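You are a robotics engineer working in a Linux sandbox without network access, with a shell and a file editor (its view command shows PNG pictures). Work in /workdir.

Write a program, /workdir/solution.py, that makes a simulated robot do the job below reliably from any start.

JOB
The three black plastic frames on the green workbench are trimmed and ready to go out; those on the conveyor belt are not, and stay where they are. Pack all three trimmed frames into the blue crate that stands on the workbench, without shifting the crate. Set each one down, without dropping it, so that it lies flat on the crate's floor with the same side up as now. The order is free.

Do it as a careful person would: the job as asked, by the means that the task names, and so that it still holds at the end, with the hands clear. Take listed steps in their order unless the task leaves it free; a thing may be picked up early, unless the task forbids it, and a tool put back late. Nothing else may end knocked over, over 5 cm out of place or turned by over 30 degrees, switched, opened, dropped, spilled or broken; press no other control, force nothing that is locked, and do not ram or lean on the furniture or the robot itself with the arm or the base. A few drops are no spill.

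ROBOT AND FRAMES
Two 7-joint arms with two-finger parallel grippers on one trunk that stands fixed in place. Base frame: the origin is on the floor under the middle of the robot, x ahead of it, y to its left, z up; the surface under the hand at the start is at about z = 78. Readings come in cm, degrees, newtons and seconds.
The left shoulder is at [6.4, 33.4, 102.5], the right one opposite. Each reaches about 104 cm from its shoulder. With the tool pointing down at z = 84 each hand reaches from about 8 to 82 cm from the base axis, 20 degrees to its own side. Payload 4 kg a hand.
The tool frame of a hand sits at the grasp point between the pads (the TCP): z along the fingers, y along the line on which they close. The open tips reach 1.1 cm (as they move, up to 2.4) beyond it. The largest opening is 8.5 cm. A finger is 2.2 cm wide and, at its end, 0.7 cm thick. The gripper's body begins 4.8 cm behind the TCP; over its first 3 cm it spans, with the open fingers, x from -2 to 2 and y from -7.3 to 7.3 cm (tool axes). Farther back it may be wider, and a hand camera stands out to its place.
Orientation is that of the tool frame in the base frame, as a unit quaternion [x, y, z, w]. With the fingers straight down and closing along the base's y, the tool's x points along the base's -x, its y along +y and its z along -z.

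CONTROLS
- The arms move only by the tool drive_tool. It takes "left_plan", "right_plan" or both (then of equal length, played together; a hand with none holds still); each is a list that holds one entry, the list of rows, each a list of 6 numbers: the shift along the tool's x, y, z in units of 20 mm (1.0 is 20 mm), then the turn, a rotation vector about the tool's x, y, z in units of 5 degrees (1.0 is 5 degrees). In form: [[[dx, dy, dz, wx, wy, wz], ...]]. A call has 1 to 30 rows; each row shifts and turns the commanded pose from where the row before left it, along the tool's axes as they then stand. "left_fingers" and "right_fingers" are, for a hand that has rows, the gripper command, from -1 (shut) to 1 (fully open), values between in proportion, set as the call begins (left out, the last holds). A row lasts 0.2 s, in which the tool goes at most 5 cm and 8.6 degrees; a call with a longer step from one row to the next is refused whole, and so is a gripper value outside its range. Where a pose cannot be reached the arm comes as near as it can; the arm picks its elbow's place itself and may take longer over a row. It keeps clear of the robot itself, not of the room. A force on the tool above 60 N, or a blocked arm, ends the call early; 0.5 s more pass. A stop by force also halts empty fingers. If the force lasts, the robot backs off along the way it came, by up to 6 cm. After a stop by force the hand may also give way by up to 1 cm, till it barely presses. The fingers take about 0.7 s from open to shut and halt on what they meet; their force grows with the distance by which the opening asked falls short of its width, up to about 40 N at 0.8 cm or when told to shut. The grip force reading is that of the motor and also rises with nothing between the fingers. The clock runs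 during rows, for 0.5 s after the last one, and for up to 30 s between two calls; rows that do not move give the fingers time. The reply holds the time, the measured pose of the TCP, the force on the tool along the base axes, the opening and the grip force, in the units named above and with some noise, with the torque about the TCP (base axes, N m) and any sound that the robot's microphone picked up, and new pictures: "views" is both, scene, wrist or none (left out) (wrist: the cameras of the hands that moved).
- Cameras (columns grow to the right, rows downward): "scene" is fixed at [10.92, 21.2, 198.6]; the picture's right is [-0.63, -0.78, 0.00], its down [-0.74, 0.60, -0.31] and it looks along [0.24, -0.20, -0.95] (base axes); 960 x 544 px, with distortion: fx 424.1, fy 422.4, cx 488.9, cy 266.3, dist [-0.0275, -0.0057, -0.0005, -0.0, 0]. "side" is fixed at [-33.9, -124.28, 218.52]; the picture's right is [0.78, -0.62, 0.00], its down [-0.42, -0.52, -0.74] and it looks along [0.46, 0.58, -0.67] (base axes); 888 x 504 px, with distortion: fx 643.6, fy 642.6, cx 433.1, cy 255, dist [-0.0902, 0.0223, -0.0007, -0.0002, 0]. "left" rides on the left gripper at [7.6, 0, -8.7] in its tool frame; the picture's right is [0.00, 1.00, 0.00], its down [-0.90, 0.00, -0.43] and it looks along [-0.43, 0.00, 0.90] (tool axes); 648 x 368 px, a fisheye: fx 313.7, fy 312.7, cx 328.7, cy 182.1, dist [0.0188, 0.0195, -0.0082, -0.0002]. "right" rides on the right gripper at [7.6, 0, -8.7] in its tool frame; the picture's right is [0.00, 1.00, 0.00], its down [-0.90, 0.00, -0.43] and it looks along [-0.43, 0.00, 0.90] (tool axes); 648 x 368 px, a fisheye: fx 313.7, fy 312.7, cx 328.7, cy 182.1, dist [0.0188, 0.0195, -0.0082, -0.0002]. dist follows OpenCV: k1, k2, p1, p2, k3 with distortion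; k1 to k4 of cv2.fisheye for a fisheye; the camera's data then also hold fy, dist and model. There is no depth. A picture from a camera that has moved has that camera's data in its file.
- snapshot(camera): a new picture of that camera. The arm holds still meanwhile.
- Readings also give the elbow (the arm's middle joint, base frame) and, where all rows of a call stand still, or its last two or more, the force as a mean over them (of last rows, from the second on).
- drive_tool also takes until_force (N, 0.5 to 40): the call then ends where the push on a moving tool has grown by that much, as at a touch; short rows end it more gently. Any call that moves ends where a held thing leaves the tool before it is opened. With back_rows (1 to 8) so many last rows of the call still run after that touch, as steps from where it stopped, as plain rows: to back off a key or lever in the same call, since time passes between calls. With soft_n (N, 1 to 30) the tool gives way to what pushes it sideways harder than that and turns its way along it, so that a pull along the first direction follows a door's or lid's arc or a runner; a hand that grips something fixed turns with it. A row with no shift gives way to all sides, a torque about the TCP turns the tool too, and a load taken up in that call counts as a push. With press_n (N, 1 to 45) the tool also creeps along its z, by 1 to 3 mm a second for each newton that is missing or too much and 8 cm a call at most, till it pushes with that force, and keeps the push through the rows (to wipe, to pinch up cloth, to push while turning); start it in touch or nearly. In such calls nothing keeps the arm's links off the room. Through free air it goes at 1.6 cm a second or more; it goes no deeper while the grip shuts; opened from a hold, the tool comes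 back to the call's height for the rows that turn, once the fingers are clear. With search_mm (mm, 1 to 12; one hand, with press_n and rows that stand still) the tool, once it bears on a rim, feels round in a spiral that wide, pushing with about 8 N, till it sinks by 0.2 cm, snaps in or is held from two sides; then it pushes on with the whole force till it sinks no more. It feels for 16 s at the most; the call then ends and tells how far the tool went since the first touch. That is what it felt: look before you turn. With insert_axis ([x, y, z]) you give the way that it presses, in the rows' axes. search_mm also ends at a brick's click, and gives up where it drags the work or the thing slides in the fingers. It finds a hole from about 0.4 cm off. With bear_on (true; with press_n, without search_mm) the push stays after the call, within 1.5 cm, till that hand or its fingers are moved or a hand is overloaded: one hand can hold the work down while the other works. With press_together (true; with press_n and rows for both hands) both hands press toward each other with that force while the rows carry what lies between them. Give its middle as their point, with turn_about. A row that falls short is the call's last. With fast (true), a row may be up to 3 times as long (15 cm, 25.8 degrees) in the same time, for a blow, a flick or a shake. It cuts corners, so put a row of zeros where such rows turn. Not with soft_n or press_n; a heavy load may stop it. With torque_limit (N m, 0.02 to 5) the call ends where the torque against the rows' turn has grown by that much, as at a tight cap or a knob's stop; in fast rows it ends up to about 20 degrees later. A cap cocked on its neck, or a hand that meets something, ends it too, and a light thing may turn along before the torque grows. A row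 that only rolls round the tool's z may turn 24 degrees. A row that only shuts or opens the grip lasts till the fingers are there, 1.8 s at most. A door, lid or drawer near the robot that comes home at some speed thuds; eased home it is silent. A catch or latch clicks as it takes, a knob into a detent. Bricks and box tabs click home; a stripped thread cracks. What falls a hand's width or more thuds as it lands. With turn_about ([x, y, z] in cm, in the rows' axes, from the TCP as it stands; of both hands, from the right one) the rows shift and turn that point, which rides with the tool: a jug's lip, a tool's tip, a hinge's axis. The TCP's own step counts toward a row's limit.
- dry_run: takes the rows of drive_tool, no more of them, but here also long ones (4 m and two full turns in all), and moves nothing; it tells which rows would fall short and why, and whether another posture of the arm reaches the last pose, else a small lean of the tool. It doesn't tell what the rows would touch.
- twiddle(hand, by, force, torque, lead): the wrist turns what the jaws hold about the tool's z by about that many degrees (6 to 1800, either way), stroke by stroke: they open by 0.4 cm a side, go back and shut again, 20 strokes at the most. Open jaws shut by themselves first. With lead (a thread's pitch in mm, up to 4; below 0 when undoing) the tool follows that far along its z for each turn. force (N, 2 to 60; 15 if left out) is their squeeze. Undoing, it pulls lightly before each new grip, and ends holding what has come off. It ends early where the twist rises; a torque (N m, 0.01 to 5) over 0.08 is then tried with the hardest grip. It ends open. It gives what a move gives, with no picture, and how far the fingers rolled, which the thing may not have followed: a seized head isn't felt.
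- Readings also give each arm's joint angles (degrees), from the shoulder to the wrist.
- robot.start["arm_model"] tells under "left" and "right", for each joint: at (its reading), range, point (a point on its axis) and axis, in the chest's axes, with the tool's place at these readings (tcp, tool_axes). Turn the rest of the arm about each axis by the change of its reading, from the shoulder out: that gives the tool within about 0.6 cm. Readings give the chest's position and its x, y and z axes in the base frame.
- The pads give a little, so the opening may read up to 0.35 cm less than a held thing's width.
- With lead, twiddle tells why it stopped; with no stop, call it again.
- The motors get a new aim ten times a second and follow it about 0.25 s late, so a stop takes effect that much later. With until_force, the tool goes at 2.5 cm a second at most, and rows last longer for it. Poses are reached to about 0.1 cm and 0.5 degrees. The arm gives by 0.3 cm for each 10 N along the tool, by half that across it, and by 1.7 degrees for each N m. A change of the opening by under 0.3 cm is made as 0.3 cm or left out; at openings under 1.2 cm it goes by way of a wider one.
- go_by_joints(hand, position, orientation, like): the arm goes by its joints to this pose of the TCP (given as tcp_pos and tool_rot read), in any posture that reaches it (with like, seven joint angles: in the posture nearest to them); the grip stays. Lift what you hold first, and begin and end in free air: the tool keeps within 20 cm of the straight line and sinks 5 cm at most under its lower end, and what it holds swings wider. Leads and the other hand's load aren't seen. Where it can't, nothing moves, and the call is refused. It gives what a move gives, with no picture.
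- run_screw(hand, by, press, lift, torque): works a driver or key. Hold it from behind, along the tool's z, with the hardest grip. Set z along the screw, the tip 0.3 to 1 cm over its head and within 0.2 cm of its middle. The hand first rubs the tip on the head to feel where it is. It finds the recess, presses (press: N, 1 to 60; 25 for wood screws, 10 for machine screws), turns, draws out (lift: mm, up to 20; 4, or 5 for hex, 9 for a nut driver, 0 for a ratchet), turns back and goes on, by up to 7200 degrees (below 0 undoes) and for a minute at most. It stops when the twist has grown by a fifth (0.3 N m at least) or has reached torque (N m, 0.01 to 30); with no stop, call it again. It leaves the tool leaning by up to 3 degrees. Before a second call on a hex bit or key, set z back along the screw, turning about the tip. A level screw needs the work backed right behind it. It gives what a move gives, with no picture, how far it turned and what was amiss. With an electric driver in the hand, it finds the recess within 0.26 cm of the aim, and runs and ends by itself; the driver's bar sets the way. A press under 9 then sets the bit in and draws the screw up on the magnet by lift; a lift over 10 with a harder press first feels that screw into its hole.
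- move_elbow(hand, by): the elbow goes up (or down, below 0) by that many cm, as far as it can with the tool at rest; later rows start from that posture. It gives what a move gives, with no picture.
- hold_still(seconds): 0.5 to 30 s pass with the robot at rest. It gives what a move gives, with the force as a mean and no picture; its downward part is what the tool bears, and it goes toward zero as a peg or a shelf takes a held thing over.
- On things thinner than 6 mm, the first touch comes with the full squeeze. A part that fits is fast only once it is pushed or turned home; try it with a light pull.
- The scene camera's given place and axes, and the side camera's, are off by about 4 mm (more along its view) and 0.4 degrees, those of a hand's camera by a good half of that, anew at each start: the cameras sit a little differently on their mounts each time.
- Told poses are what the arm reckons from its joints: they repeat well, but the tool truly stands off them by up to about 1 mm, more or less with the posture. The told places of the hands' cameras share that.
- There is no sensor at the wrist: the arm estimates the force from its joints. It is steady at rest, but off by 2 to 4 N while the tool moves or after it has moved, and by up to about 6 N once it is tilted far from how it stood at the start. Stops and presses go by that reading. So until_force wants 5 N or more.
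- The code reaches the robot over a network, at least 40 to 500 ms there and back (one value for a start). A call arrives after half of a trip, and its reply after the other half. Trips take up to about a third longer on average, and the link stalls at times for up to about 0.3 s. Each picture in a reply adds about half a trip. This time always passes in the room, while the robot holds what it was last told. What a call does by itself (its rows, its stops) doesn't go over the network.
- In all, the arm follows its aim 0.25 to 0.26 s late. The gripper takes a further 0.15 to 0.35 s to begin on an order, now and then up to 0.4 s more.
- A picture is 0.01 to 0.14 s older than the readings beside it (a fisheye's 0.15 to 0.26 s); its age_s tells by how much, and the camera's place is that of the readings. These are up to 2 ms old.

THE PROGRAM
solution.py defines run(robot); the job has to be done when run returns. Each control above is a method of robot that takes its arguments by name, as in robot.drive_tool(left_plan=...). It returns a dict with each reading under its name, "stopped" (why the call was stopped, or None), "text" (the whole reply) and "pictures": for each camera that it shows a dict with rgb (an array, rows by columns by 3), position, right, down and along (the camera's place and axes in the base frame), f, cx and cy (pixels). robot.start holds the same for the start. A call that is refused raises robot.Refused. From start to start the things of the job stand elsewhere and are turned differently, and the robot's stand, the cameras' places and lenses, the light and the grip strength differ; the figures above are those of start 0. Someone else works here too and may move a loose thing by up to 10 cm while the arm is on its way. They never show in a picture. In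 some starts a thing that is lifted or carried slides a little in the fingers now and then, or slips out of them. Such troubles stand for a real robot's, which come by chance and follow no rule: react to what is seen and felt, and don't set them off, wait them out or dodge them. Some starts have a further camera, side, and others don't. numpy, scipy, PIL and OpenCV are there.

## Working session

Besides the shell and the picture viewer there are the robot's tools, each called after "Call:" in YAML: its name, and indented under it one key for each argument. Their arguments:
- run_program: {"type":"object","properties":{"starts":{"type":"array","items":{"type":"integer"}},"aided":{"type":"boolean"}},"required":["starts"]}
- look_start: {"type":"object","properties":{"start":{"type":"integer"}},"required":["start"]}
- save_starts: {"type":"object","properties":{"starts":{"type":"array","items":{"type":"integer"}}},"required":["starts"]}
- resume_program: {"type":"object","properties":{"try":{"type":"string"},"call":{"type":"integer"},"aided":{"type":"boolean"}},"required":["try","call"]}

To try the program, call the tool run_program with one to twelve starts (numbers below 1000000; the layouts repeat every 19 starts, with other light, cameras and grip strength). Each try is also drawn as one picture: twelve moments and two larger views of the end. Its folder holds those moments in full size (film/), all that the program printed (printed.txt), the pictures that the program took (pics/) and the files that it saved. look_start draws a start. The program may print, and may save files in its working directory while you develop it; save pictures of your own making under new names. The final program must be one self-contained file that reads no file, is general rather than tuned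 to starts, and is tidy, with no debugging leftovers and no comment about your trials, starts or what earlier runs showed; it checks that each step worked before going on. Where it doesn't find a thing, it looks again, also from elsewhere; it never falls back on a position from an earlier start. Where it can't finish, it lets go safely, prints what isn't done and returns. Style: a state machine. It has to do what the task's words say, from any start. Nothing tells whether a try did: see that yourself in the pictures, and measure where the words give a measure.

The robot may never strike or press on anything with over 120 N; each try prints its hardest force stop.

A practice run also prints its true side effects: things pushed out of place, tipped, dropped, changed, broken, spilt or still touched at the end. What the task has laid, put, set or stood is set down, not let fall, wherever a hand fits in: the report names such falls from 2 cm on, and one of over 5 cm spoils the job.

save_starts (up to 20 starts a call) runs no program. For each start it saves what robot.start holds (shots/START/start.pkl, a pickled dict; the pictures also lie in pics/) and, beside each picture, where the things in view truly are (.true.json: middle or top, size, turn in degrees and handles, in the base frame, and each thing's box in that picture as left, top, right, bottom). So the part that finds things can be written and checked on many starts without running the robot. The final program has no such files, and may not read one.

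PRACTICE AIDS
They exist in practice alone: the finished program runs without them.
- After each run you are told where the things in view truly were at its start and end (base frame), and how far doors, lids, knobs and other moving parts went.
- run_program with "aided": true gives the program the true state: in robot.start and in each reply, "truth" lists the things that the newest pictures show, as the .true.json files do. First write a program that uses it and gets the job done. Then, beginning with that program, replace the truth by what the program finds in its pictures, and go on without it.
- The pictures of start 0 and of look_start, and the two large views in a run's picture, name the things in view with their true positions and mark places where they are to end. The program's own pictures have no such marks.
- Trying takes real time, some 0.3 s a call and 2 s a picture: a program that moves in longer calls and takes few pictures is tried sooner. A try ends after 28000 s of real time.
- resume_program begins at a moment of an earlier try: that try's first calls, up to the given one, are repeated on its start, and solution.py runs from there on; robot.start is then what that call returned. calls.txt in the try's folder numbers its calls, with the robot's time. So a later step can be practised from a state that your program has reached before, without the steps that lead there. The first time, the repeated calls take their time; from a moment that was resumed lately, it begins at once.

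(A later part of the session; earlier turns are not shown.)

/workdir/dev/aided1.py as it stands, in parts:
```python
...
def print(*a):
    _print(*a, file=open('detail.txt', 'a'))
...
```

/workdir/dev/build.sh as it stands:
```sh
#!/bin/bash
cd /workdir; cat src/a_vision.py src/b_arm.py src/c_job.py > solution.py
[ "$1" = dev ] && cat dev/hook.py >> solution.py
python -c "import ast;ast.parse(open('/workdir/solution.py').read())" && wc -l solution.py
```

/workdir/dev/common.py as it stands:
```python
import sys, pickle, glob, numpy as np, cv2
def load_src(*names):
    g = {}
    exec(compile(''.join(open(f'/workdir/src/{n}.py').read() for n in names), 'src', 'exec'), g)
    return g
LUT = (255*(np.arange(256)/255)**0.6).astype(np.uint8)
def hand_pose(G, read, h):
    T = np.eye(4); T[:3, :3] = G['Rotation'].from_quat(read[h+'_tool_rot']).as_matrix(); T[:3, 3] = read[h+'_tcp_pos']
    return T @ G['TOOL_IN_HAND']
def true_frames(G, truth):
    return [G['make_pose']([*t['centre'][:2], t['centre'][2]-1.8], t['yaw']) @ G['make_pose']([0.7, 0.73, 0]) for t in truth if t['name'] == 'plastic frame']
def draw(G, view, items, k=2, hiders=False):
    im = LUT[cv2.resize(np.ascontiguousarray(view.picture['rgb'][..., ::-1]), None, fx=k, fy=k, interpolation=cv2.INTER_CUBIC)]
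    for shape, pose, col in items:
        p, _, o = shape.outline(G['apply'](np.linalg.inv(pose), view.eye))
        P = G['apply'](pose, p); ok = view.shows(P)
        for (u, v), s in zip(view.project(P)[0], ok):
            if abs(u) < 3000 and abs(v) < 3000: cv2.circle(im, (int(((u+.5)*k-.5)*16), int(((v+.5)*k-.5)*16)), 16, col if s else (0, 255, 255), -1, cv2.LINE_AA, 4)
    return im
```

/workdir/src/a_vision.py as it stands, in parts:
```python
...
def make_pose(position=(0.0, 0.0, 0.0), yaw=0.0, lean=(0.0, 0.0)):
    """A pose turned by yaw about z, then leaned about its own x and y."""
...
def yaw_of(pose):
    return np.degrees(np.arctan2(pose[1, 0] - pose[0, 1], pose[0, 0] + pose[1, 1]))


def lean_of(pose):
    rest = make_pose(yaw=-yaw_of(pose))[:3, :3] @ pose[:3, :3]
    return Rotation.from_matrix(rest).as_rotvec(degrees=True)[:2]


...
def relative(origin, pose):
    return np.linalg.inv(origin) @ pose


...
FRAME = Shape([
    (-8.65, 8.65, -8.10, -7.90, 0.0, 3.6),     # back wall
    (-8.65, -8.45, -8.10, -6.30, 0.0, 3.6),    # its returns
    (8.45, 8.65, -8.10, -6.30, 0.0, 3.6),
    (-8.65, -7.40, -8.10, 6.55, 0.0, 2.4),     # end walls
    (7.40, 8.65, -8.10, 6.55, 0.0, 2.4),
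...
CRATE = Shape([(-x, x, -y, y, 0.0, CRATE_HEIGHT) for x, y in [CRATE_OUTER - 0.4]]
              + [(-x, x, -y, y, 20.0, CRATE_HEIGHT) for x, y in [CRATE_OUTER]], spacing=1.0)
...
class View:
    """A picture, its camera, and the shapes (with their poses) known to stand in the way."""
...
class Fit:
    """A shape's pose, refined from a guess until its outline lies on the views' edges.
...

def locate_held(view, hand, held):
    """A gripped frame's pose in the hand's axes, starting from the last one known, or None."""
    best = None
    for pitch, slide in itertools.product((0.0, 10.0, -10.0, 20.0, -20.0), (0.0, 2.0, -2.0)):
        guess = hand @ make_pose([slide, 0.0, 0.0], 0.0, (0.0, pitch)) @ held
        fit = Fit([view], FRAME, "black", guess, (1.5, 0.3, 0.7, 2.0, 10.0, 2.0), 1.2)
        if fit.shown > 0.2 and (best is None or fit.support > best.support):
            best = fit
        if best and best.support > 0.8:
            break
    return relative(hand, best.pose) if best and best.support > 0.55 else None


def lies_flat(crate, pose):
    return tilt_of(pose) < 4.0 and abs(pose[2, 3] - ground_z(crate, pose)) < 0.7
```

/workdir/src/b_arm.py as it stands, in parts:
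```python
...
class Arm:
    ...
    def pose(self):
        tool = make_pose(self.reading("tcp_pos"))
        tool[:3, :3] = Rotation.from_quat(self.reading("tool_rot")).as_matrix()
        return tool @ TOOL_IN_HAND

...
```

```bash
cd /workdir; cat runs/010_start1/detail.txt; echo; grep -E "calib|survey|grip|align" runs/010_start0/detail.txt; python -c "
import pickle
m=pickle.load(open('dev/mounts.pkl','rb'))
for k,v in m.items():
    if k[0][-7:] in ('_start0','_start1'): print(k,v.round(2))"
```

```text
22.4 unfold -> SURVEY #0
38.4 survey -> CHOOSE #5 [52.16, 0.46, 78.0, 0.08, 0.0, 0.0] [0.1 0.1 0. ] [[42.3, 49.83, 78.0, 18.05], [35.97, -48.15, 78.0, -166.29], [59.58, -54.17, 78.0, 66.5]]
38.4 choose -> CALIBRATE #5 right (0.3, 180.0) [-4.   0.   0.6]
55.9 calibrate -> HOVER #7 [ 0.   -0.36 -0.14]
60.4 hover -> ALIGN #8 [35.91, -48.37, 78.0, -166.66, 0.0, 0.0] err [-0.13, 0.03, 0.0, 0.34]
71.8 align -> BACK_OFF #9 [35.91, -48.37, 78.0, -166.66, 0.0, 0.0] err [7.97, 4.04, 0.0, 1.34]
79.3 back_off -> CHOOSE #10 [42.89, -42.77, 78.0, -167.84, 0.0, 0.0] err [-0.02, 0.01, 0.0, 0.16]
79.3 choose -> HOVER #10 right (0.3, 180.0) [-4.   0.   0.6]
83.5 hover -> ALIGN #11 [43.05, -42.69, 78.0, -168.01, 0.0, 0.0] err [-0.19, -0.03, 0.0, -0.01]
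97.2 align -> GRIP #13 [43.02, -42.8, 78.0, -167.96, 0.0, 0.0] err [-0.14, 0.07, 0.0, 0.04]
103.5 grip -> LIFT #14 held [0.3, 0.0, -2.85, -180.0, 0.0, 0.0] 1.2 43.2
109.3 lift -> CARRY #15 held [0.35, 0.07, -2.83, 179.98, 1.09, 0.1] 1.2 42.6
114.3 carry -> LOWER #17 held [0.27, 0.08, -2.79, -179.84, 1.4, -0.34] 1.2 43.2
   ! 125.9 stopped in row 14 (right hand): the force on the tool changed by as much as was asked; the commanded pose now lies on the row's line, as far along as the tool got [] [47.84, -0.49, 81.58] 1.2
126.9 lower -> RELEASE #19 held [0.46, 0.06, -2.73, -179.78, 2.76, -0.14] 1.2 42.6
134.2 release -> CHOOSE #20 [48.18, -0.36, 78.6, 179.75, 0.0, 0.0] err [-0.08, -0.07, -0.0, -0.25]
134.2 choose -> HOVER #20 right (0.3, 0.0) [ -4.  -16.5   0.6]
138.9 hover -> ALIGN #21 [59.39, -54.49, 78.0, 66.14, 0.0, 0.0] err [0.23, 0.14, 0.0, 0.14]
150.2 align -> GRIP #22 [59.4, -54.64, 78.0, 65.99, 0.0, 0.0] err [0.11, 0.07, 0.0, -0.01]
   ! 154.1 stopped in row 13 (right hand): the force on the tool changed by as much as was asked; the commanded pose now lies on the row's line, as far along as the tool got [] [59.57, -54.37, 81.09] 2.32
156.9 grip -> LIFT #23 held [-0.3, 0.0, -2.85, 0.0, 0.0, 0.0] 1.2 43.0
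162.6 lift -> CARRY #24 held [-0.2, -0.03, -3.02, 0.04, 0.3, 0.8] 1.2 42.6
167.5 carry -> LOWER #26 held [-0.17, -0.02, -3.07, 0.18, 0.25, -0.0] 1.2 42.2
   ! 178.9 stopped in row 14 (right hand): the force on the tool changed by as much as was asked; the commanded pose now lies on the row's line, as far along as the tool got [] [48.37, -15.06, 81.7] 1.2
179.9 lower -> RELEASE #28 held [-0.18, -0.04, -3.07, 0.11, 0.71, 0.46] 1.2 42.9
187.3 release -> CHOOSE #29 [48.2, -15.11, 78.6, 0.08, 0.0, 0.0] err [0.2, 0.06, -0.0, 0.08]
190.3 choose -> CALIBRATE #29 left (0.3, 0.0) [-4.  16.5  0.6]
198.9 calibrate -> HOVER #31 [-0.01 -0.31 -0.19]
203.0 hover -> ALIGN #32 [42.45, 49.47, 78.0, 18.2, 0.0, 0.0] err [0.15, 0.11, 0.0, 0.2]
216.6 align -> GRIP #34 [42.38, 49.38, 78.0, 18.08, 0.0, 0.0] err [0.06, 0.06, 0.0, 0.08]
   ! 220.7 stopped in row 14 (left hand): the force on the tool changed by as much as was asked; the commanded pose now lies on the row's line, as far along as the tool got [] [42.73, 49.44, 81.07] 2.32
223.4 grip -> LIFT #35 held [-0.3, 0.0, -2.85, 0.0, 0.0, 0.0] 1.2 43.0
229.2 lift -> CARRY #36 held [-0.36, -0.02, -2.99, -0.79, 1.0, 0.55] 1.2 42.9
233.5 carry -> LOWER #38 held [-0.35, 0.01, -3.0, -0.55, 0.8, 0.36] 1.2 42.9
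   ! 245.2 stopped in row 13 (left hand): the force on the tool changed by as much as was asked; the commanded pose now lies on the row's line, as far along as the tool got [] [48.52, 17.89, 81.67] 1.2
246.1 lower -> RELEASE #40 held [-0.33, -0.02, -2.96, -0.67, 2.63, 0.26] 1.2 42.6
253.4 release -> CHOOSE #41 [48.22, 17.92, 78.6, 0.49, 0.0, 0.0] err [0.13, 0.08, -0.0, -0.51]
253.4 choose -> INSPECT #41 left (0.3, 0.0) [-4.  16.5  0.6]
256.4 inspect -> DONE #42 [48.29, 18.03, 78.6, 1.06, 0.0, 0.0] err [0.21, 0.19, -0.0, 0.06]

37.7 survey -> CHOOSE #5 [56.84, 0.21, 78.0, 0.22, 0.0, 0.0] [-0.6  0.4  0. ] [[66.22, -56.7, 78.0, -5.27], [38.23, 44.19, 78.0, 8.22], [40.11, -42.34, 78.0, 158.05]]
54.4 calibrate -> HOVER #7 [-0.03 -0.27 -0.1 ]
68.5 align -> GRIP #9 [39.94, -42.49, 78.0, 158.21, 0.0, 0.0] err [-0.09, 0.05, 0.0, 0.21]
74.1 grip -> LIFT #10 held [0.3, 0.0, -2.85, -180.0, 0.0, 0.0] 1.2 39.9
117.8 align -> GRIP #18 [66.17, -56.98, 78.0, -4.51, 0.0, 0.0] err [0.11, -0.04, 0.0, 0.49]
123.4 grip -> LIFT #19 held [-0.3, 0.0, -2.85, 0.0, 0.0, 0.0] 1.2 40.0
161.2 calibrate -> HOVER #27 [ 0.19 -0.2  -0.01]
177.4 align -> GRIP #30 [38.33, 43.97, 78.0, 8.22, 0.0, 0.0] err [-0.04, 0.05, 0.0, -0.78]
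183.1 grip -> LIFT #31 held [-0.3, 0.0, -2.85, 0.0, 0.0, 0.0] 1.2 39.6
('/workdir/runs/008_start0', 'left') [ 0.09 -0.16 -0.18 -0.01 -0.2   0.39]
('/workdir/runs/008_start0', 'right') [-0.22 -0.26 -0.21 -0.    0.17 -0.07]
('/workdir/runs/009_start1', 'left') [-0.12 -0.3  -0.38  0.09 -0.2  -0.15]
('/workdir/runs/009_start1', 'right') [-0.23 -0.33 -0.4  -0.09 -0.13 -0.16]
```

View /workdir/runs/010_start1/film.png

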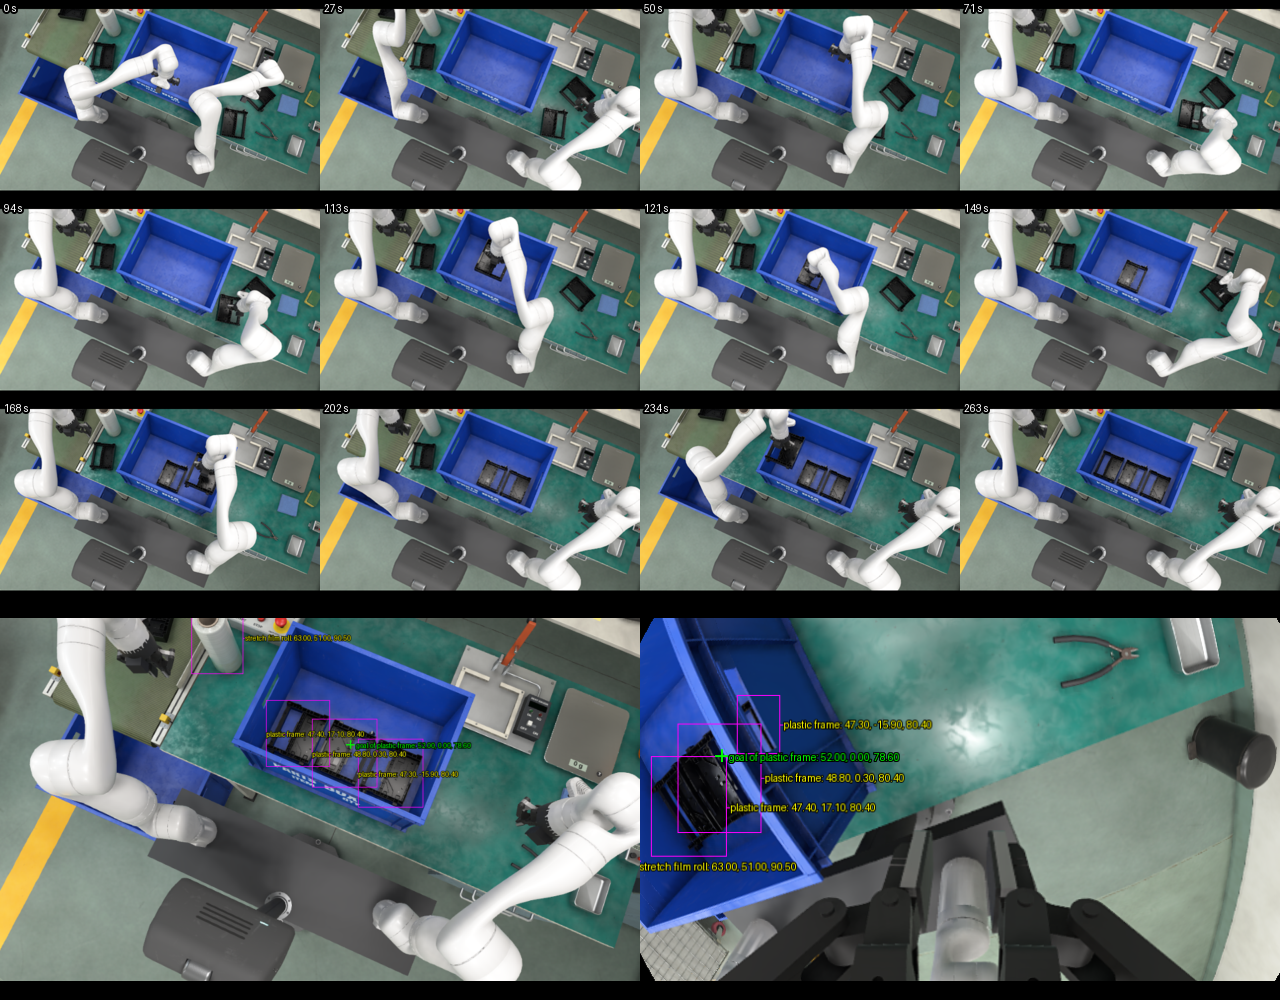

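```bash
cd /workdir; grep -h "^grip" runs/009_start*/detail.txt | awk '{print $4}' | sort | uniq -c | tr '\n' ';'; python - <<'EOF'
p='src/a_vision.py'; s=open(p).read()
old=s[s.index("def locate_held("):s.index("def lies_flat(")]
new='''def locate_held(view, hand, held):
    """A gripped frame's pose in the hand's axes, starting from the last one known, or None."""
    best = None
    for pitch, slide in itertools.product((0.0, 10.0, -10.0, 20.0, -20.0), (0.0, 2.0, -2.0)):
        guess = hand @ make_pose([slide, 0.0, 0.0], 0.0, (0.0, pitch)) @ held
        fit = Fit([view], FRAME, "black", guess, (1.5, 0.3, 0.7, 2.0, 10.0, 2.0), 1.2)
        if fit.shown > 0.2 and (best is None or fit.support > best.support):
            best = fit
        if best and best.support > 0.8:
            break
    if best is None or best.support < 0.55:
        return None
    # Between the flat pads the rib can only slide in its own plane.
    found = relative(hand, best.pose)
    return make_pose(found[:3, 3] * [1.0, 0.0, 1.0], 180.0 * round(yaw_of(found) / 180.0),
                     (0.0, lean_of(found)[1]))


'''
s=s.replace(old,new); open(p,'w').write(s)
EOF
dev/build.sh dev
```

```text
      1 80.96;      1 81.03;      1 81.06;      3 81.07;      9 81.08;      4 81.09;      5 81.1;      1 81.11;      5 81.12;      1 82.09;      1 82.11;      1 82.78;1034 solution.py
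```

Call:
run_program:
  starts: [12,13,14,15,16,17,18,19,20,21,22,23]
  aided: true

```text
start 12: the program ran to its end; ended at 232 s after 124 calls; force stops 0; side effects: none; picture: runs/011_start12/film.png
truly, at the start (base frame, cm): plastic frame middle [61.3, -53.3, 79.8], turned 76.0 degrees; blue crate top [52.0, 0.0, 78.6], turned -90.0 degrees; plastic frame middle [38.9, -49.6, 79.8], turned -74.0 degrees; plastic frame middle [40.8, 42.1, 79.8], turned 48.0 degrees; blue crate middle [52.0, 0.0, 90.5], turned -90.0 degrees; gauge switch middle [81.0, -51.2, 83.3], slid to 0.0 (shut 0.0, open 1.8); black nipper handle middle [41.3, -69.9, 78.5], turned to 20.0 degrees (shut 0.0, open 20.0); sprue nippers middle [37.1, -70.2, 78.5], turned -90.0 degrees; blue wiping cloth middle [61.4, -77.0, 78.3], its own corners [[55.1, -71.3, 78.1], [55.0, -71.9, 78.3], [55.3, -71.9, 78.4], [55.6, -71.4, 78.6]], 27% lying open; kitchen scale tare button middle [75.7, -79.5, 79.9], slid to -0.0 (shut 0.0, open 0.2); kitchen scale middle [87.0, -72.0, 78.9], turned -90.0 degrees
truly, at the end (base frame, cm): plastic frame middle [48.7, -16.1, 80.4], turned -180.0 degrees; blue crate top [52.0, 0.0, 78.6], turned -90.0 degrees; plastic frame middle [47.3, 0.3, 80.4], turned 0.0 degrees; plastic frame middle [47.4, 16.9, 80.4], turned 0.0 degrees; stretch film roll middle [63.0, 51.0, 90.5], turned -90.0 degrees
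truly, parts that move: gauge switch slides from 0 (shut) to 18 (open) mm: 0 at the start, 0 to 0 on the way, 0 at the end; black nipper handle turns from 0 (shut) to 20 (open) degrees: 20 at the start, 20 to 20 on the way, 20 at the end; kitchen scale tare button slides from 0 (shut) to 2 (open) mm: -0 at the start, -0 to -0 on the way, -0 at the end; emergency stop knob slides from 0 (shut) to 7 (open) mm: 0 at the start, 0 to 0 on the way, 0 at the end; direction switch turns from -45 (shut) to 45 (open) degrees: -45 at the start, -45 to -45 on the way, -45 at the end; eye switch turns from -45 (shut) to 45 (open) degrees: -45 at the start, -45 to -45 on the way, -45 at the end; bench lamp switch turns from -12 (shut) to 12 (open) degrees: 12 at the start, 12 to 12 on the way, 12 at the end; stop button slides from 0 (shut) to 4 (open) mm: -0 at the start, -0 to -0 on the way, -0 at the end
left hand: the frame has moved
All 3 frames lie flat in the crate.

start 13: the program ran to its end; ended at 225 s after 116 calls; force stops 0; side effects: none; picture: runs/011_start13/film.png
truly, at the start (base frame, cm): plastic frame middle [63.7, -44.1, 79.8], turned -83.0 degrees; blue crate top [52.0, 0.0, 78.6], turned -90.0 degrees; plastic frame middle [39.5, -41.5, 79.8], turned -118.0 degrees; plastic frame middle [36.1, 42.7, 79.8], turned 5.0 degrees; blue crate middle [52.0, 0.0, 90.5], turned -90.0 degrees
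truly, at the end (base frame, cm): plastic frame middle [47.5, -16.4, 80.4], turned 0.0 degrees; blue crate top [52.0, 0.0, 78.6], turned -90.0 degrees; plastic frame middle [48.8, 0.5, 80.4], turned -180.0 degrees; plastic frame middle [47.6, 16.7, 80.4], turned 0.0 degrees; stretch film roll middle [63.0, 51.0, 90.5], turned -90.0 degrees
truly, parts that move: emergency stop knob slides from 0 (shut) to 7 (open) mm: 0 at the start, 0 to 0 on the way, 0 at the end; direction switch turns from -45 (shut) to 45 (open) degrees: -45 at the start, -45 to -45 on the way, -45 at the end; speed dial turns from -130 (shut) to 130 (open) degrees: 0 at the start, 0 to 0 on the way, 0 at the end; eye switch turns from -45 (shut) to 45 (open) degrees: -45 at the start, -45 to -45 on the way, -45 at the end; stop button slides from 0 (shut) to 4 (open) mm: -0 at the start, -0 to -0 on the way, -0 at the end; start button slides from 0 (shut) to 4 (open) mm: -0 at the start, -0 to -0 on the way, -0 at the end; gauge switch slides from 0 (shut) to 18 (open) mm: 0 at the start, 0 to 0 on the way, 0 at the end; black nipper handle turns from 0 (shut) to 20 (open) degrees: 20 at the start, 20 to 20 on the way, 20 at the end
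All 3 frames lie flat in the crate.

start 14: the program ran to its end; ended at 239 s after 121 calls; force stops 0; side effects: none; picture: runs/011_start14/film.png
truly, at the start (base frame, cm): plastic frame middle [62.9, -39.9, 79.8], turned -87.0 degrees; blue crate top [52.0, 0.0, 78.6], turned -90.0 degrees; plastic frame middle [33.6, -43.6, 79.8], turned 112.0 degrees; plastic frame middle [47.5, 49.1, 79.8], turned 93.0 degrees; blue crate middle [52.0, 0.0, 90.5], turned -90.0 degrees; emergency stop knob middle [79.8, 37.5, 86.0], slid to 0.0 (shut 0.0, open 0.7); stretch film roll middle [63.0, 51.0, 90.5], turned -90.0 degrees; stop button middle [79.5, 45.0, 84.1], slid to -0.0 (shut 0.0, open 0.4); eye switch middle [87.4, 37.5, 84.8], turned to -45.0 degrees (shut -45.0, open 45.0)
truly, at the end (base frame, cm): plastic frame middle [47.2, -16.3, 80.4], turned 0.0 degrees; blue crate top [52.0, 0.0, 78.6], turned -90.0 degrees; plastic frame middle [48.6, 0.4, 80.4], turned -180.0 degrees; plastic frame middle [47.2, 16.8, 80.4], turned 0.0 degrees; stretch film roll middle [63.0, 51.0, 90.5], turned -90.0 degrees
truly, parts that move: emergency stop knob slides from 0 (shut) to 7 (open) mm: 0 at the start, 0 to 0 on the way, 0 at the end; stop button slides from 0 (shut) to 4 (open) mm: -0 at the start, -0 to -0 on the way, -0 at the end; eye switch turns from -45 (shut) to 45 (open) degrees: -45 at the start, -45 to -45 on the way, -45 at the end; start button slides from 0 (shut) to 4 (open) mm: -0 at the start, -0 to -0 on the way, -0 at the end; direction switch turns from -45 (shut) to 45 (open) degrees: -45 at the start, -45 to -45 on the way, -45 at the end; speed dial turns from -130 (shut) to 130 (open) degrees: 0 at the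 start, 0 to 0 on the way, 0 at the end; bench lamp switch turns from -12 (shut) to 12 (open) degrees: 12 at the start, 12 to 12 on the way, 12 at the end; gauge switch slides from 0 (shut) to 18 (open) mm: 0 at the start, 0 to 0 on the way, 0 at the end
All 3 frames lie flat in the crate.

start 15: the program ran to its end; ended at 260 s after 133 calls; force stops 0; side effects: none; picture: runs/011_start15/film.png
truly, at the start (base frame, cm): plastic frame middle [56.3, -53.2, 79.8], turned -96.0 degrees; blue crate top [47.0, 0.0, 78.6], turned -90.0 degrees; plastic frame middle [30.5, -47.0, 79.8], turned -46.0 degrees; plastic frame middle [29.0, 50.7, 79.8], turned 8.0 degrees; blue crate middle [47.0, 0.0, 90.5], turned -90.0 degrees; gauge switch middle [76.0, -51.2, 83.3], slid to 0.0 (shut 0.0, open 1.8); black nipper handle middle [36.4, -69.9, 78.5], turned to 20.0 degrees (shut 0.0, open 20.0)
truly, at the end (base frame, cm): plastic frame middle [43.1, -16.5, 80.4], turned 0.0 degrees; blue crate top [47.0, 0.0, 78.6], turned -90.0 degrees; plastic frame middle [43.0, 0.1, 80.4], turned 1.0 degrees; plastic frame middle [43.0, 16.5, 80.4], turned 1.0 degrees; stretch film roll middle [58.0, 51.0, 90.5], turned -90.0 degrees
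truly, parts that move: gauge switch slides from 0 (shut) to 18 (open) mm: 0 at the start, 0 to 0 on the way, 0 at the end; black nipper handle turns from 0 (shut) to 20 (open) degrees: 20 at the start, 20 to 20 on the way, 20 at the end; emergency stop knob slides from 0 (shut) to 7 (open) mm: 0 at the start, 0 to 0 on the way, 0 at the end; stop button slides from 0 (shut) to 4 (open) mm: -0 at the start, -0 to -0 on the way, -0 at the end; start button slides from 0 (shut) to 4 (open) mm: -0 at the start, -0 to -0 on the way, -0 at the end; direction switch turns from -45 (shut) to 45 (open) degrees: -45 at the start, -45 to -45 on the way, -45 at the end; speed dial turns from -130 (shut) to 130 (open) degrees: 0 at the start, 0 to 0 on the way, 0 at the end; bench lamp switch turns from -12 (shut) to 12 (open) degrees: 12 at the start, 12 to 12 on the way, 12 at the end
right hand: the frame has moved
All 3 frames lie flat in the crate.

start 16: the program ran to its end; ended at 211 s after 120 calls; force stops 0; side effects: none; picture: runs/011_start16/film.png
truly, at the start (base frame, cm): plastic frame middle [62.7, -44.6, 79.8], turned -2.0 degrees; blue crate top [52.0, 0.0, 78.6], turned -90.0 degrees; plastic frame middle [36.7, -45.4, 79.8], turned -42.0 degrees; plastic frame middle [32.7, 49.7, 79.8], turned -107.0 degrees; blue crate middle [52.0, 0.0, 90.5], turned -90.0 degrees
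truly, at the end (base frame, cm): plastic frame middle [47.6, -16.6, 80.4], turned 0.0 degrees; blue crate top [52.0, 0.0, 78.6], turned -90.0 degrees; plastic frame middle [47.4, 0.0, 80.4], turned 0.0 degrees; plastic frame middle [48.8, 16.6, 80.4], turned -180.0 degrees; stretch film roll middle [63.0, 51.0, 90.5], turned -90.0 degrees
truly, parts that move: emergency stop knob slides from 0 (shut) to 7 (open) mm: 0 at the start, 0 to 0 on the way, 0 at the end; stop button slides from 0 (shut) to 4 (open) mm: -0 at the start, -0 to -0 on the way, -0 at the end; start button slides from 0 (shut) to 4 (open) mm: -0 at the start, -0 to -0 on the way, -0 at the end; direction switch turns from -45 (shut) to 45 (open) degrees: -45 at the start, -45 to -45 on the way, -45 at the end; speed dial turns from -130 (shut) to 130 (open) degrees: 0 at the start, 0 to 0 on the way, 0 at the end; eye switch turns from -45 (shut) to 45 (open) degrees: -45 at the start, -45 to -45 on the way, -45 at the end; bench lamp switch turns from -12 (shut) to 12 (open) degrees: 12 at the start, 12 to 12 on the way, 12 at the end; gauge switch slides from 0 (shut) to 18 (open) mm: 0 at the start, 0 to 0 on the way, 0 at the end
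All 3 frames lie flat in the crate.

start 17: the program ran to its end; ended at 246 s after 134 calls; force stops 0; side effects: none; picture: runs/011_start17/film.png
truly, at the start (base frame, cm): plastic frame middle [65.0, -52.3, 79.8], turned -90.0 degrees; blue crate top [57.0, -5.0, 78.6], turned -90.0 degrees; plastic frame middle [44.6, -50.4, 79.8], turned -119.0 degrees; plastic frame middle [46.6, 42.3, 79.8], turned -145.0 degrees; blue crate middle [57.0, -5.0, 90.5], turned -90.0 degrees; sprue nippers middle [42.1, -75.2, 78.5], turned -90.0 degrees; black nipper handle middle [46.3, -74.9, 78.5], turned to 20.0 degrees (shut 0.0, open 20.0)
truly, at the end (base frame, cm): plastic frame middle [52.3, -21.6, 80.4], turned 9.0 degrees; blue crate top [57.0, -5.0, 78.6], turned -90.0 degrees; plastic frame middle [52.3, -4.7, 80.4], turned 0.0 degrees; plastic frame middle [53.6, 12.1, 80.4], turned 180.0 degrees; stretch film roll middle [68.0, 46.0, 90.5], turned -90.0 degrees
truly, parts that move: black nipper handle turns from 0 (shut) to 20 (open) degrees: 20 at the start, 20 to 20 on the way, 20 at the end; start button slides from 0 (shut) to 4 (open) mm: -0 at the start, -0 to -0 on the way, -0 at the end; stop button slides from 0 (shut) to 4 (open) mm: -0 at the start, -0 to -0 on the way, -0 at the end; emergency stop knob slides from 0 (shut) to 7 (open) mm: 0 at the start, 0 to 0 on the way, 0 at the end; speed dial turns from -130 (shut) to 130 (open) degrees: 0 at the start, 0 to 0 on the way, 0 at the end; direction switch turns from -45 (shut) to 45 (open) degrees: -45 at the start, -45 to -45 on the way, -45 at the end; eye switch turns from -45 (shut) to 45 (open) degrees: -45 at the start, -45 to -45 on the way, -45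 at the end; gauge switch slides from 0 (shut) to 18 (open) mm: 0 at the start, 0 to 0 on the way, 0 at the end
right hand: the frame has moved
All 3 frames lie flat in the crate.

start 18: the program ran to its end; ended at 236 s after 121 calls; force stops 0; side effects: none; picture: runs/011_start18/film.png
truly, at the start (base frame, cm): plastic frame middle [65.1, -41.2, 79.8], turned -81.0 degrees; blue crate top [57.0, 0.0, 78.6], turned -90.0 degrees; plastic frame middle [40.4, -42.3, 79.8], turned -154.0 degrees; plastic frame middle [43.8, 39.4, 79.8], turned 166.0 degrees; blue crate middle [57.0, 0.0, 90.5], turned -90.0 degrees; black nipper handle middle [46.3, -69.9, 78.5], turned to 20.0 degrees (shut 0.0, open 20.0); sprue nippers middle [42.1, -70.2, 78.5], turned -90.0 degrees; gauge switch middle [86.0, -51.2, 83.3], slid to 0.0 (shut 0.0, open 1.8)
truly, at the end (base frame, cm): plastic frame middle [52.3, -16.7, 80.4], turned 0.0 degrees; blue crate top [57.0, 0.0, 78.6], turned -90.0 degrees; plastic frame middle [53.7, 0.3, 80.4], turned 180.0 degrees; plastic frame middle [53.7, 16.7, 80.4], turned 180.0 degrees; stretch film roll middle [68.0, 51.0, 90.5], turned -90.0 degrees
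truly, parts that move: black nipper handle turns from 0 (shut) to 20 (open) degrees: 20 at the start, 20 to 20 on the way, 20 at the end; gauge switch slides from 0 (shut) to 18 (open) mm: 0 at the start, 0 to 0 on the way, 0 at the end; stop button slides from 0 (shut) to 4 (open) mm: -0 at the start, -0 to -0 on the way, -0 at the end; emergency stop knob slides from 0 (shut) to 7 (open) mm: 0 at the start, 0 to 0 on the way, 0 at the end; start button slides from 0 (shut) to 4 (open) mm: -0 at the start, -0 to -0 on the way, -0 at the end; direction switch turns from -45 (shut) to 45 (open) degrees: -45 at the start, -45 to -45 on the way, -45 at the end; speed dial turns from -130 (shut) to 130 (open) degrees: 0 at the start, 0 to 0 on the way, 0 at the end; eye switch turns from -45 (shut) to 45 (open) degrees: -45 at the start, -45 to -45 on the way, -45 at the end
All 3 frames lie flat in the crate.

start 19: the program ran to its end; ended at 248 s after 122 calls; force stops 0; side effects: none; picture: runs/011_start19/film.png
truly, at the start (base frame, cm): plastic frame middle [65.3, -57.6, 79.8], turned -5.0 degrees; blue crate top [57.0, 0.0, 78.6], turned -90.0 degrees; plastic frame middle [40.8, -42.0, 79.8], turned 158.0 degrees; plastic frame middle [37.8, 43.1, 79.8], turned 8.0 degrees; blue crate middle [57.0, 0.0, 90.5], turned -90.0 degrees
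truly, at the end (base frame, cm): plastic frame middle [52.3, -16.2, 80.4], turned 1.0 degrees; blue crate top [57.0, 0.0, 78.6], turned -90.0 degrees; plastic frame middle [53.7, 0.4, 80.4], turned -179.0 degrees; plastic frame middle [52.5, 16.8, 80.4], turned 0.0 degrees; stretch film roll middle [68.0, 51.0, 90.5], turned -90.0 degrees
truly, parts that move: stop button slides from 0 (shut) to 4 (open) mm: -0 at the start, -0 to -0 on the way, -0 at the end; emergency stop knob slides from 0 (shut) to 7 (open) mm: 0 at the start, 0 to 0 on the way, 0 at the end; start button slides from 0 (shut) to 4 (open) mm: -0 at the start, -0 to -0 on the way, -0 at the end; direction switch turns from -45 (shut) to 45 (open) degrees: -45 at the start, -45 to -45 on the way, -45 at the end; eye switch turns from -45 (shut) to 45 (open) degrees: -45 at the start, -45 to -45 on the way, -45 at the end; speed dial turns from -130 (shut) to 130 (open) degrees: 0 at the start, 0 to 0 on the way, 0 at the end; gauge switch slides from 0 (shut) to 18 (open) mm: 0 at the start, 0 to 0 on the way, 0 at the end; black nipper handle turns from 0 (shut) to 20 (open) degrees: 20 at the start, 20 to 20 on the way, 20 at the end
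left hand: the frame has moved
All 3 frames lie flat in the crate.

start 20: the program ran to its end; ended at 245 s after 125 calls; force stops 0; side effects: none; picture: runs/011_start20/film.png
truly, at the start (base frame, cm): plastic frame middle [59.8, -55.7, 79.8], turned 66.0 degrees; blue crate top [52.0, 0.0, 78.6], turned -90.0 degrees; plastic frame middle [36.3, -47.5, 79.8], turned -167.0 degrees; plastic frame middle [41.9, 48.4, 79.8], turned 18.0 degrees; blue crate middle [52.0, 0.0, 90.5], turned -90.0 degrees; emergency stop knob middle [79.8, 37.5, 86.0], slid to 0.0 (shut 0.0, open 0.7); stretch film roll middle [63.0, 51.0, 90.5], turned -90.0 degrees; black nipper handle middle [41.3, -69.9, 78.5], turned to 20.0 degrees (shut 0.0, open 20.0); sprue nippers middle [37.1, -70.2, 78.5], turned -90.0 degrees
truly, at the end (base frame, cm): plastic frame middle [47.4, -16.4, 80.4], turned 0.0 degrees; blue crate top [52.0, 0.0, 78.6], turned -90.0 degrees; plastic frame middle [48.9, 0.3, 80.4], turned -180.0 degrees; plastic frame middle [47.3, 16.6, 80.4], turned 0.0 degrees; stretch film roll middle [63.0, 51.0, 90.5], turned -90.0 degrees
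truly, parts that move: emergency stop knob slides from 0 (shut) to 7 (open) mm: 0 at the start, 0 to 0 on the way, 0 at the end; black nipper handle turns from 0 (shut) to 20 (open) degrees: 20 at the start, 20 to 20 on the way, 20 at the end; stop button slides from 0 (shut) to 4 (open) mm: -0 at the start, -0 to -0 on the way, -0 at the end; eye switch turns from -45 (shut) to 45 (open) degrees: -45 at the start, -45 to -45 on the way, -45 at the end; bench lamp switch turns from -12 (shut) to 12 (open) degrees: 12 at the start, 12 to 12 on the way, 12 at the end; start button slides from 0 (shut) to 4 (open) mm: -0 at the start, -0 to -0 on the way, -0 at the end; direction switch turns from -45 (shut) to 45 (open) degrees: -45 at the start, -45 to -45 on the way, -45 at the end; speed dial turns from -130 (shut) to 130 (open) degrees: 0 at the start, 0 to 0 on the way, 0 at the end
right hand: the frame has moved
All 3 frames lie flat in the crate.

start 21: the program ran to its end; ended at 237 s after 119 calls; force stops 0; side effects: none; picture: runs/011_start21/film.png
truly, at the start (base frame, cm): plastic frame middle [56.6, -37.9, 79.8], turned 99.0 degrees; blue crate top [47.0, 5.0, 78.6], turned -90.0 degrees; plastic frame middle [30.0, -44.3, 79.8], turned -51.0 degrees; plastic frame middle [36.9, 45.5, 79.8], turned 168.0 degrees; blue crate middle [47.0, 5.0, 90.5], turned -90.0 degrees; emergency stop knob middle [74.8, 42.5, 86.0], slid to 0.0 (shut 0.0, open 0.7); gauge switch middle [76.0, -46.2, 83.3], slid to 0.0 (shut 0.0, open 1.8)
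truly, at the end (base frame, cm): plastic frame middle [44.1, -11.2, 80.4], turned 180.0 degrees; blue crate top [47.0, 5.0, 78.6], turned -90.0 degrees; plastic frame middle [42.6, 5.3, 80.4], turned 0.0 degrees; plastic frame middle [44.2, 21.8, 80.4], turned -180.0 degrees; stretch film roll middle [58.0, 56.0, 90.5], turned -90.0 degrees; black nipper handle middle [36.3, -64.9, 78.5], turned to 20.0 degrees (shut 0.0, open 20.0); sprue nippers middle [32.1, -65.2, 78.5], turned -90.0 degrees
truly, parts that move: emergency stop knob slides from 0 (shut) to 7 (open) mm: 0 at the start, 0 to 0 on the way, 0 at the end; gauge switch slides from 0 (shut) to 18 (open) mm: 0 at the start, 0 to 0 on the way, 0 at the end; black nipper handle turns from 0 (shut) to 20 (open) degrees: 20 at the start, 20 to 20 on the way, 20 at the end; stop button slides from 0 (shut) to 4 (open) mm: -0 at the start, -0 to -0 on the way, -0 at the end; start button slides from 0 (shut) to 4 (open) mm: -0 at the start, -0 to -0 on the way, -0 at the end; direction switch turns from -45 (shut) to 45 (open) degrees: -45 at the start, -45 to -45 on the way, -45 at the end; eye switch turns from -45 (shut) to 45 (open) degrees: -45 at the start, -45 to -45 on the way, -45 at the end; bench lamp switch turns from -12 (shut) to 12 (open) degrees: 12 at the start, 12 to 12 on the way, 12 at the end
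All 3 frames lie flat in the crate.

start 22: the program ran to its end; ended at 224 s after 119 calls; force stops 0; side effects: none; picture: runs/011_start22/film.png
truly, at the start (base frame, cm): plastic frame middle [61.1, -50.3, 79.8], turned 6.0 degrees; blue crate top [52.0, 0.0, 78.6], turned -90.0 degrees; plastic frame middle [37.8, -43.9, 79.8], turned 24.0 degrees; plastic frame middle [35.6, 45.4, 79.8], turned 49.0 degrees; blue crate middle [52.0, 0.0, 90.5], turned -90.0 degrees
truly, at the end (base frame, cm): plastic frame middle [47.6, -16.4, 80.4], turned 0.0 degrees; blue crate top [52.0, 0.0, 78.6], turned -90.0 degrees; plastic frame middle [47.6, 0.0, 80.4], turned 0.0 degrees; plastic frame middle [47.6, 16.6, 80.4], turned 0.0 degrees; stretch film roll middle [63.0, 51.0, 90.5], turned -90.0 degrees
truly, parts that move: emergency stop knob slides from 0 (shut) to 7 (open) mm: 0 at the start, 0 to 0 on the way, 0 at the end; stop button slides from 0 (shut) to 4 (open) mm: -0 at the start, -0 to -0 on the way, -0 at the end; start button slides from 0 (shut) to 4 (open) mm: -0 at the start, -0 to -0 on the way, -0 at the end; eye switch turns from -45 (shut) to 45 (open) degrees: -45 at the start, -45 to -45 on the way, -45 at the end; bench lamp switch turns from -12 (shut) to 12 (open) degrees: 12 at the start, 12 to 12 on the way, 12 at the end; direction switch turns from -45 (shut) to 45 (open) degrees: -45 at the start, -45 to -45 on the way, -45 at the end; speed dial turns from -130 (shut) to 130 (open) degrees: 0 at the start, 0 to 0 on the way, 0 at the end; gauge switch slides from 0 (shut) to 18 (open) mm: 0 at the start, 0 to 0 on the way, 0 at the end
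All 3 frames lie flat in the crate.

start 23: the program ran to its end; ended at 249 s after 138 calls; force stops 0; side effects: none; picture: runs/011_start23/film.png
truly, at the start (base frame, cm): plastic frame middle [65.0, -45.7, 79.8], turned -151.0 degrees; blue crate top [57.0, -5.0, 78.6], turned -90.0 degrees; plastic frame middle [38.6, -54.2, 79.8], turned 120.0 degrees; plastic frame middle [42.2, 39.5, 79.8], turned 89.0 degrees; blue crate middle [57.0, -5.0, 90.5], turned -90.0 degrees; sprue nippers middle [42.1, -75.2, 78.5], turned -90.0 degrees; black nipper handle middle [46.3, -74.9, 78.5], turned to 20.0 degrees (shut 0.0, open 20.0); offcut tin middle [43.0, -93.0, 79.7], turned -90.0 degrees; top drawer middle [47.6, -77.5, 65.0], slid to 0.0 (shut 0.0, open 38.0)
truly, at the end (base frame, cm): plastic frame middle [53.2, -21.5, 80.4], turned 178.0 degrees; blue crate top [57.0, -5.0, 78.6], turned -90.0 degrees; plastic frame middle [53.6, -5.1, 80.4], turned -179.0 degrees; plastic frame middle [51.5, 11.6, 80.4], turned 1.0 degrees; stretch film roll middle [68.0, 46.0, 90.5], turned -90.0 degrees
truly, parts that move: black nipper handle turns from 0 (shut) to 20 (open) degrees: 20 at the start, 20 to 20 on the way, 20 at the end; top drawer slides from 0 (shut) to 380 (open) mm: 0 at the start, 0 to 0 on the way, 0 at the end; start button slides from 0 (shut) to 4 (open) mm: -0 at the start, -0 to -0 on the way, -0 at the end; stop button slides from 0 (shut) to 4 (open) mm: -0 at the start, -0 to -0 on the way, -0 at the end; emergency stop knob slides from 0 (shut) to 7 (open) mm: 0 at the start, 0 to 0 on the way, 0 at the end; speed dial turns from -130 (shut) to 130 (open) degrees: 0 at the start, 0 to 0 on the way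, 0 at the end; direction switch turns from -45 (shut) to 45 (open) degrees: -45 at the start, -45 to -45 on the way, -45 at the end; eye switch turns from -45 (shut) to 45 (open) degrees: -45 at the start, -45 to -45 on the way, -45 at the end
right hand: the frame has moved
The crate has been moved.
The crate has been moved.
All 3 frames lie flat in the crate.
```

```bash
cd /workdir; sed 's/stopped in row.*\[\]/touch/' runs/011_start17/detail.txt | cut -c1-170 | sed -n 2,32p; echo; sed 's/stopped in row.*\[\]/touch/' runs/011_start23/detail.txt | cut -c1-170 | grep -E "survey|carry|lower|release|lift"
```

```text
41.5 survey -> CHOOSE #5 [57.14, -4.52, 78.0, 0.02, 0.0, 0.0] [-0.7  0.3  0. ] [[65.89, -52.43, 78.0, -90.43], [46.56, 41.68, 78.0, -144.05], [45.14, -50.75, 78.0, -118.4
41.5 choose -> CALIBRATE #5 right (0.3, 180.0) [-4.   0.   0.6]
56.8 calibrate -> HOVER #7 [ 0.05 -0.32 -0.05]
60.4 hover -> ALIGN #8 [44.87, -51.28, 78.0, -118.84, 0.0, 0.0] err [-0.06, -0.07, 0.0, 0.16]
70.6 align -> BACK_OFF #9 [44.87, -51.28, 78.0, -118.84, 0.0, 0.0] err [-5.97, 1.96, 0.0, 1.16]
77.3 back_off -> CHOOSE #10 [40.08, -55.41, 78.0, -120.27, 0.0, 0.0] err [-0.0, -0.12, 0.0, -0.27]
77.3 choose -> HOVER #10 right (0.3, 0.0) [-4.   0.   0.6]
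85.4 hover -> ALIGN #11 [40.43, -55.73, 78.0, -120.11, 0.0, 0.0] err [0.1, 0.34, 0.0, -0.11]
97.5 align -> GRIP #13 [40.27, -55.67, 78.0, -120.53, 0.0, 0.0] err [0.13, 0.18, 0.0, -0.53]
103.1 grip -> LIFT #14 held [-0.3, 0.0, -2.85, 0.0, 0.0, 0.0] 1.19 22.8
108.1 lift -> CARRY #15 held [-0.25, 0.0, -2.96, 0.0, 0.0, -0.11] 1.19 23.1
114.0 carry -> LOWER #17 held [-0.36, 0.0, -3.0, 0.0, 0.0, -0.12] 1.19 22.1
   ! 124.6 touch [53.42, -3.76, 81.46] 1.19
125.3 lower -> RELEASE #19 held [-0.24, 0.0, -2.82, 0.0, 0.0, 0.96] 1.19 23.1
131.7 release -> CHOOSE #20 [53.09, -3.81, 78.6, -0.15, 0.0, 0.0] err [0.09, 0.16, -0.0, -0.15]
131.7 choose -> HOVER #20 right (0.3, 0.0) [ -4.  -16.5   0.6]
136.0 hover -> ALIGN #21 [66.03, -53.06, 78.0, -90.22, 0.0, 0.0] err [0.06, 0.3, 0.0, -0.22]
148.1 align -> GRIP #23 [65.91, -53.05, 78.0, -90.63, 0.0, 0.0] err [0.05, 0.18, 0.0, -0.63]
153.6 grip -> LIFT #24 held [-0.3, 0.0, -2.85, 0.0, 0.0, 0.0] 1.19 22.4
158.6 lift -> CARRY #25 held [-0.35, 0.0, -2.82, 0.0, 0.0, 0.84] 1.19 23.1
162.7 carry -> LOWER #27 held [-0.38, 0.0, -2.9, 0.0, 0.0, 0.03] 1.19 22.8
   ! 172.4 touch [53.51, -20.19, 81.4] 1.19
173.2 lower -> RELEASE #29 held [-0.31, 0.0, -2.83, 0.0, 0.0, 0.4] 1.19 22.6
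179.4 release -> CHOOSE #30 [52.96, -20.56, 78.6, 8.86, 0.0, 0.0] err [0.11, 0.19, -0.0, -0.14]
182.0 choose -> CALIBRATE #30 left (0.3, 180.0) [-4.  16.5  0.6]
190.7 calibrate -> HOVER #32 [-0.08 -0.25 -0.14]
194.5 hover -> ALIGN #33 [46.4, 41.45, 78.0, -144.43, 0.0, 0.0] err [-0.05, -0.15, 0.0, 0.57]
206.5 align -> GRIP #35 [46.43, 41.27, 78.0, -144.29, 0.0, 0.0] err [0.03, 0.02, 0.0, 0.71]
212.0 grip -> LIFT #36 held [0.3, 0.0, -2.85, -180.0, 0.0, 0.0] 1.19 23.0
217.1 lift -> CARRY #37 held [0.45, 0.0, -2.95, -180.0, 0.0, -0.09] 1.19 22.5
221.0 carry -> LOWER #39 held [0.45, 0.0, -3.02, -180.0, 0.0, -0.22] 1.19 22.7

38.5 survey -> CHOOSE #5 [57.1, -5.03, 78.0, 0.43, 0.0, 0.0] [-1.2  0.   0. ] [[38.53, -53.96, 78.0, 120.04], [41.42, 40.43, 78.0, 88.78], [65.39, -46.64, 78.0, -150.95]]
103.2 lift -> CARRY #15 held [0.48, 0.0, -3.26, -180.0, 0.0, 0.75] 1.21 42.0
108.1 carry -> LOWER #17 held [0.29, 0.0, -3.2, -180.0, 0.0, 0.06] 1.21 41.7
119.4 lower -> RELEASE #19 held [0.43, 0.0, -3.18, -180.0, -0.0, 0.87] 1.21 41.7
126.0 release -> CHOOSE #20 [53.11, -5.78, 78.6, -179.13, 0.0, 0.0] err [-0.2, -0.06, -0.0, -0.13]
153.8 lift -> CARRY #25 held [0.22, 0.0, -3.19, -180.0, 0.0, 0.36] 1.21 41.6
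157.2 carry -> CARRY #27 held [0.26, 0.0, -3.17, 180.0, 0.0, 0.33] 1.21 41.8
159.7 carry -> LOWER #29 held [0.25, 0.0, -3.19, -180.0, 0.0, 0.14] 1.21 41.7
170.8 lower -> RELEASE #31 held [0.39, 0.0, -3.21, -180.0, 0.0, 0.72] 1.21 41.9
177.5 release -> CHOOSE #32 [52.63, -22.23, 78.6, 178.13, 0.0, 0.0] err [-0.16, 0.02, -0.0, 0.13]
215.8 lift -> CARRY #39 held [-0.12, -0.0, -3.11, 0.0, 0.0, -0.58] 1.21 41.9
220.1 carry -> CARRY #41 held [-0.11, -0.0, -3.11, 0.0, 0.0, -0.52] 1.21 41.7
222.4 carry -> LOWER #43 held [-0.12, -0.0, -3.13, 0.0, 0.0, -0.61] 1.21 41.7
232.5 lower -> RELEASE #45 held [-0.16, -0.0, -3.1, 0.0, 0.0, -0.75] 1.21 41.7
239.2 release -> CHOOSE #46 [52.26, 12.42, 78.6, 0.16, 0.0, 0.0] err [0.08, 0.08, -0.0, -0.84]
```

```bash
cd /workdir/dev; cat > t9.py <<'EOF'
from common import *
G = load_src('a_vision'); globals().update(G)
L = pickle.load(open('/workdir/runs/011_start17/log.pkl', 'rb')); ims=[]
for i in (27,28,29):
    l=L[i]; r=l['read']; print(i,l['tag'],r['time_s'],r['right_tcp_pos'],round(yaw_of(hand_pose(G,r,'right')),1),r['right_finger_gap'],r['right_wrist_force'],[(t['centre'],t['yaw'],t['tilt']) for t in l['truth'] if t['name']=='plastic frame'])
    ims.append(LUT[np.ascontiguousarray(l['pic']['rgb'][...,::-1])])
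top=np.hstack(ims)
L = pickle.load(open('/workdir/runs/011_start23/log.pkl', 'rb')); ims=[]
C=make_pose([57.1,-5.03,78],.43)
for i,l in enumerate(L):
    if l['cam']=='scene':
        v=View(l['pic'],(-1.2,0,0)); f=Fit([v], CRATE, "blue", C, (3.0, 3.0, 0.0, 0.0, 0.0, 6.0), 3.0)
        print(i,f.pose[:2,3].round(2),round(yaw_of(f.pose),2),round(f.support,2))
        if i in (4,26): ims.append(draw(G,v,[(CRATE,f.pose,(0,0,255))],k=2)[100:800,450:1422])
cv2.imwrite('m1.png',np.vstack([top,np.hstack(ims)]))
EOF
python t9.py; tail -42 ../runs/011_start17/calls.txt | head -12 | cut -c1-220
```

```text
27 lower 168.1 [53.47, -20.13, 86.52] -0.2 1.19 [1.6, -0.2, -0.8] [([52.4, -21.0, 85.5], 0.0, 0), ([52.3, -4.7, 80.4], 0.0, 0), ([46.6, 42.3, 79.8], -145.0, 0)]
28 lower 173.2 [53.51, -20.2, 81.4] -0.2 1.19 [0.3, 1.2, 0.3] [([52.4, -21.0, 80.4], 0.0, 0), ([52.3, -4.7, 80.4], 0.0, 0), ([46.6, 42.3, 79.8], -145.0, 0)]
29 release 177.0 [53.51, -20.22, 88.4] -0.2 2.31 [0.4, 0.7, -1.7] [([52.3, -21.6, 80.4], 9.0, 0), ([52.3, -4.7, 80.4], 0.0, 0), ([46.6, 42.3, 79.8], -145.0, 0)]
4 [58.03 -4.93] 0.45 0.82
16 [56.34 -4.93] 0.4 0.9
26 [57.13 -5.19] -1.68 0.59
28 [57.13 -5.13] -1.66 0.6
40 [56.35 -4.84] 0.49 0.74
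42 [56.35 -4.85] 0.49 0.87
93 176.2 s drive_tool
94 177.0 s drive_tool
95 179.4 s drive_tool
96 182.0 s drive_tool
97 185.9 s drive_tool
98 187.5 s drive_tool
99 188.2 s drive_tool
100 189.9 s drive_tool
101 190.7 s drive_tool
102 193.7 s drive_tool
103 194.5 s drive_tool
104 195.3 s drive_tool
```

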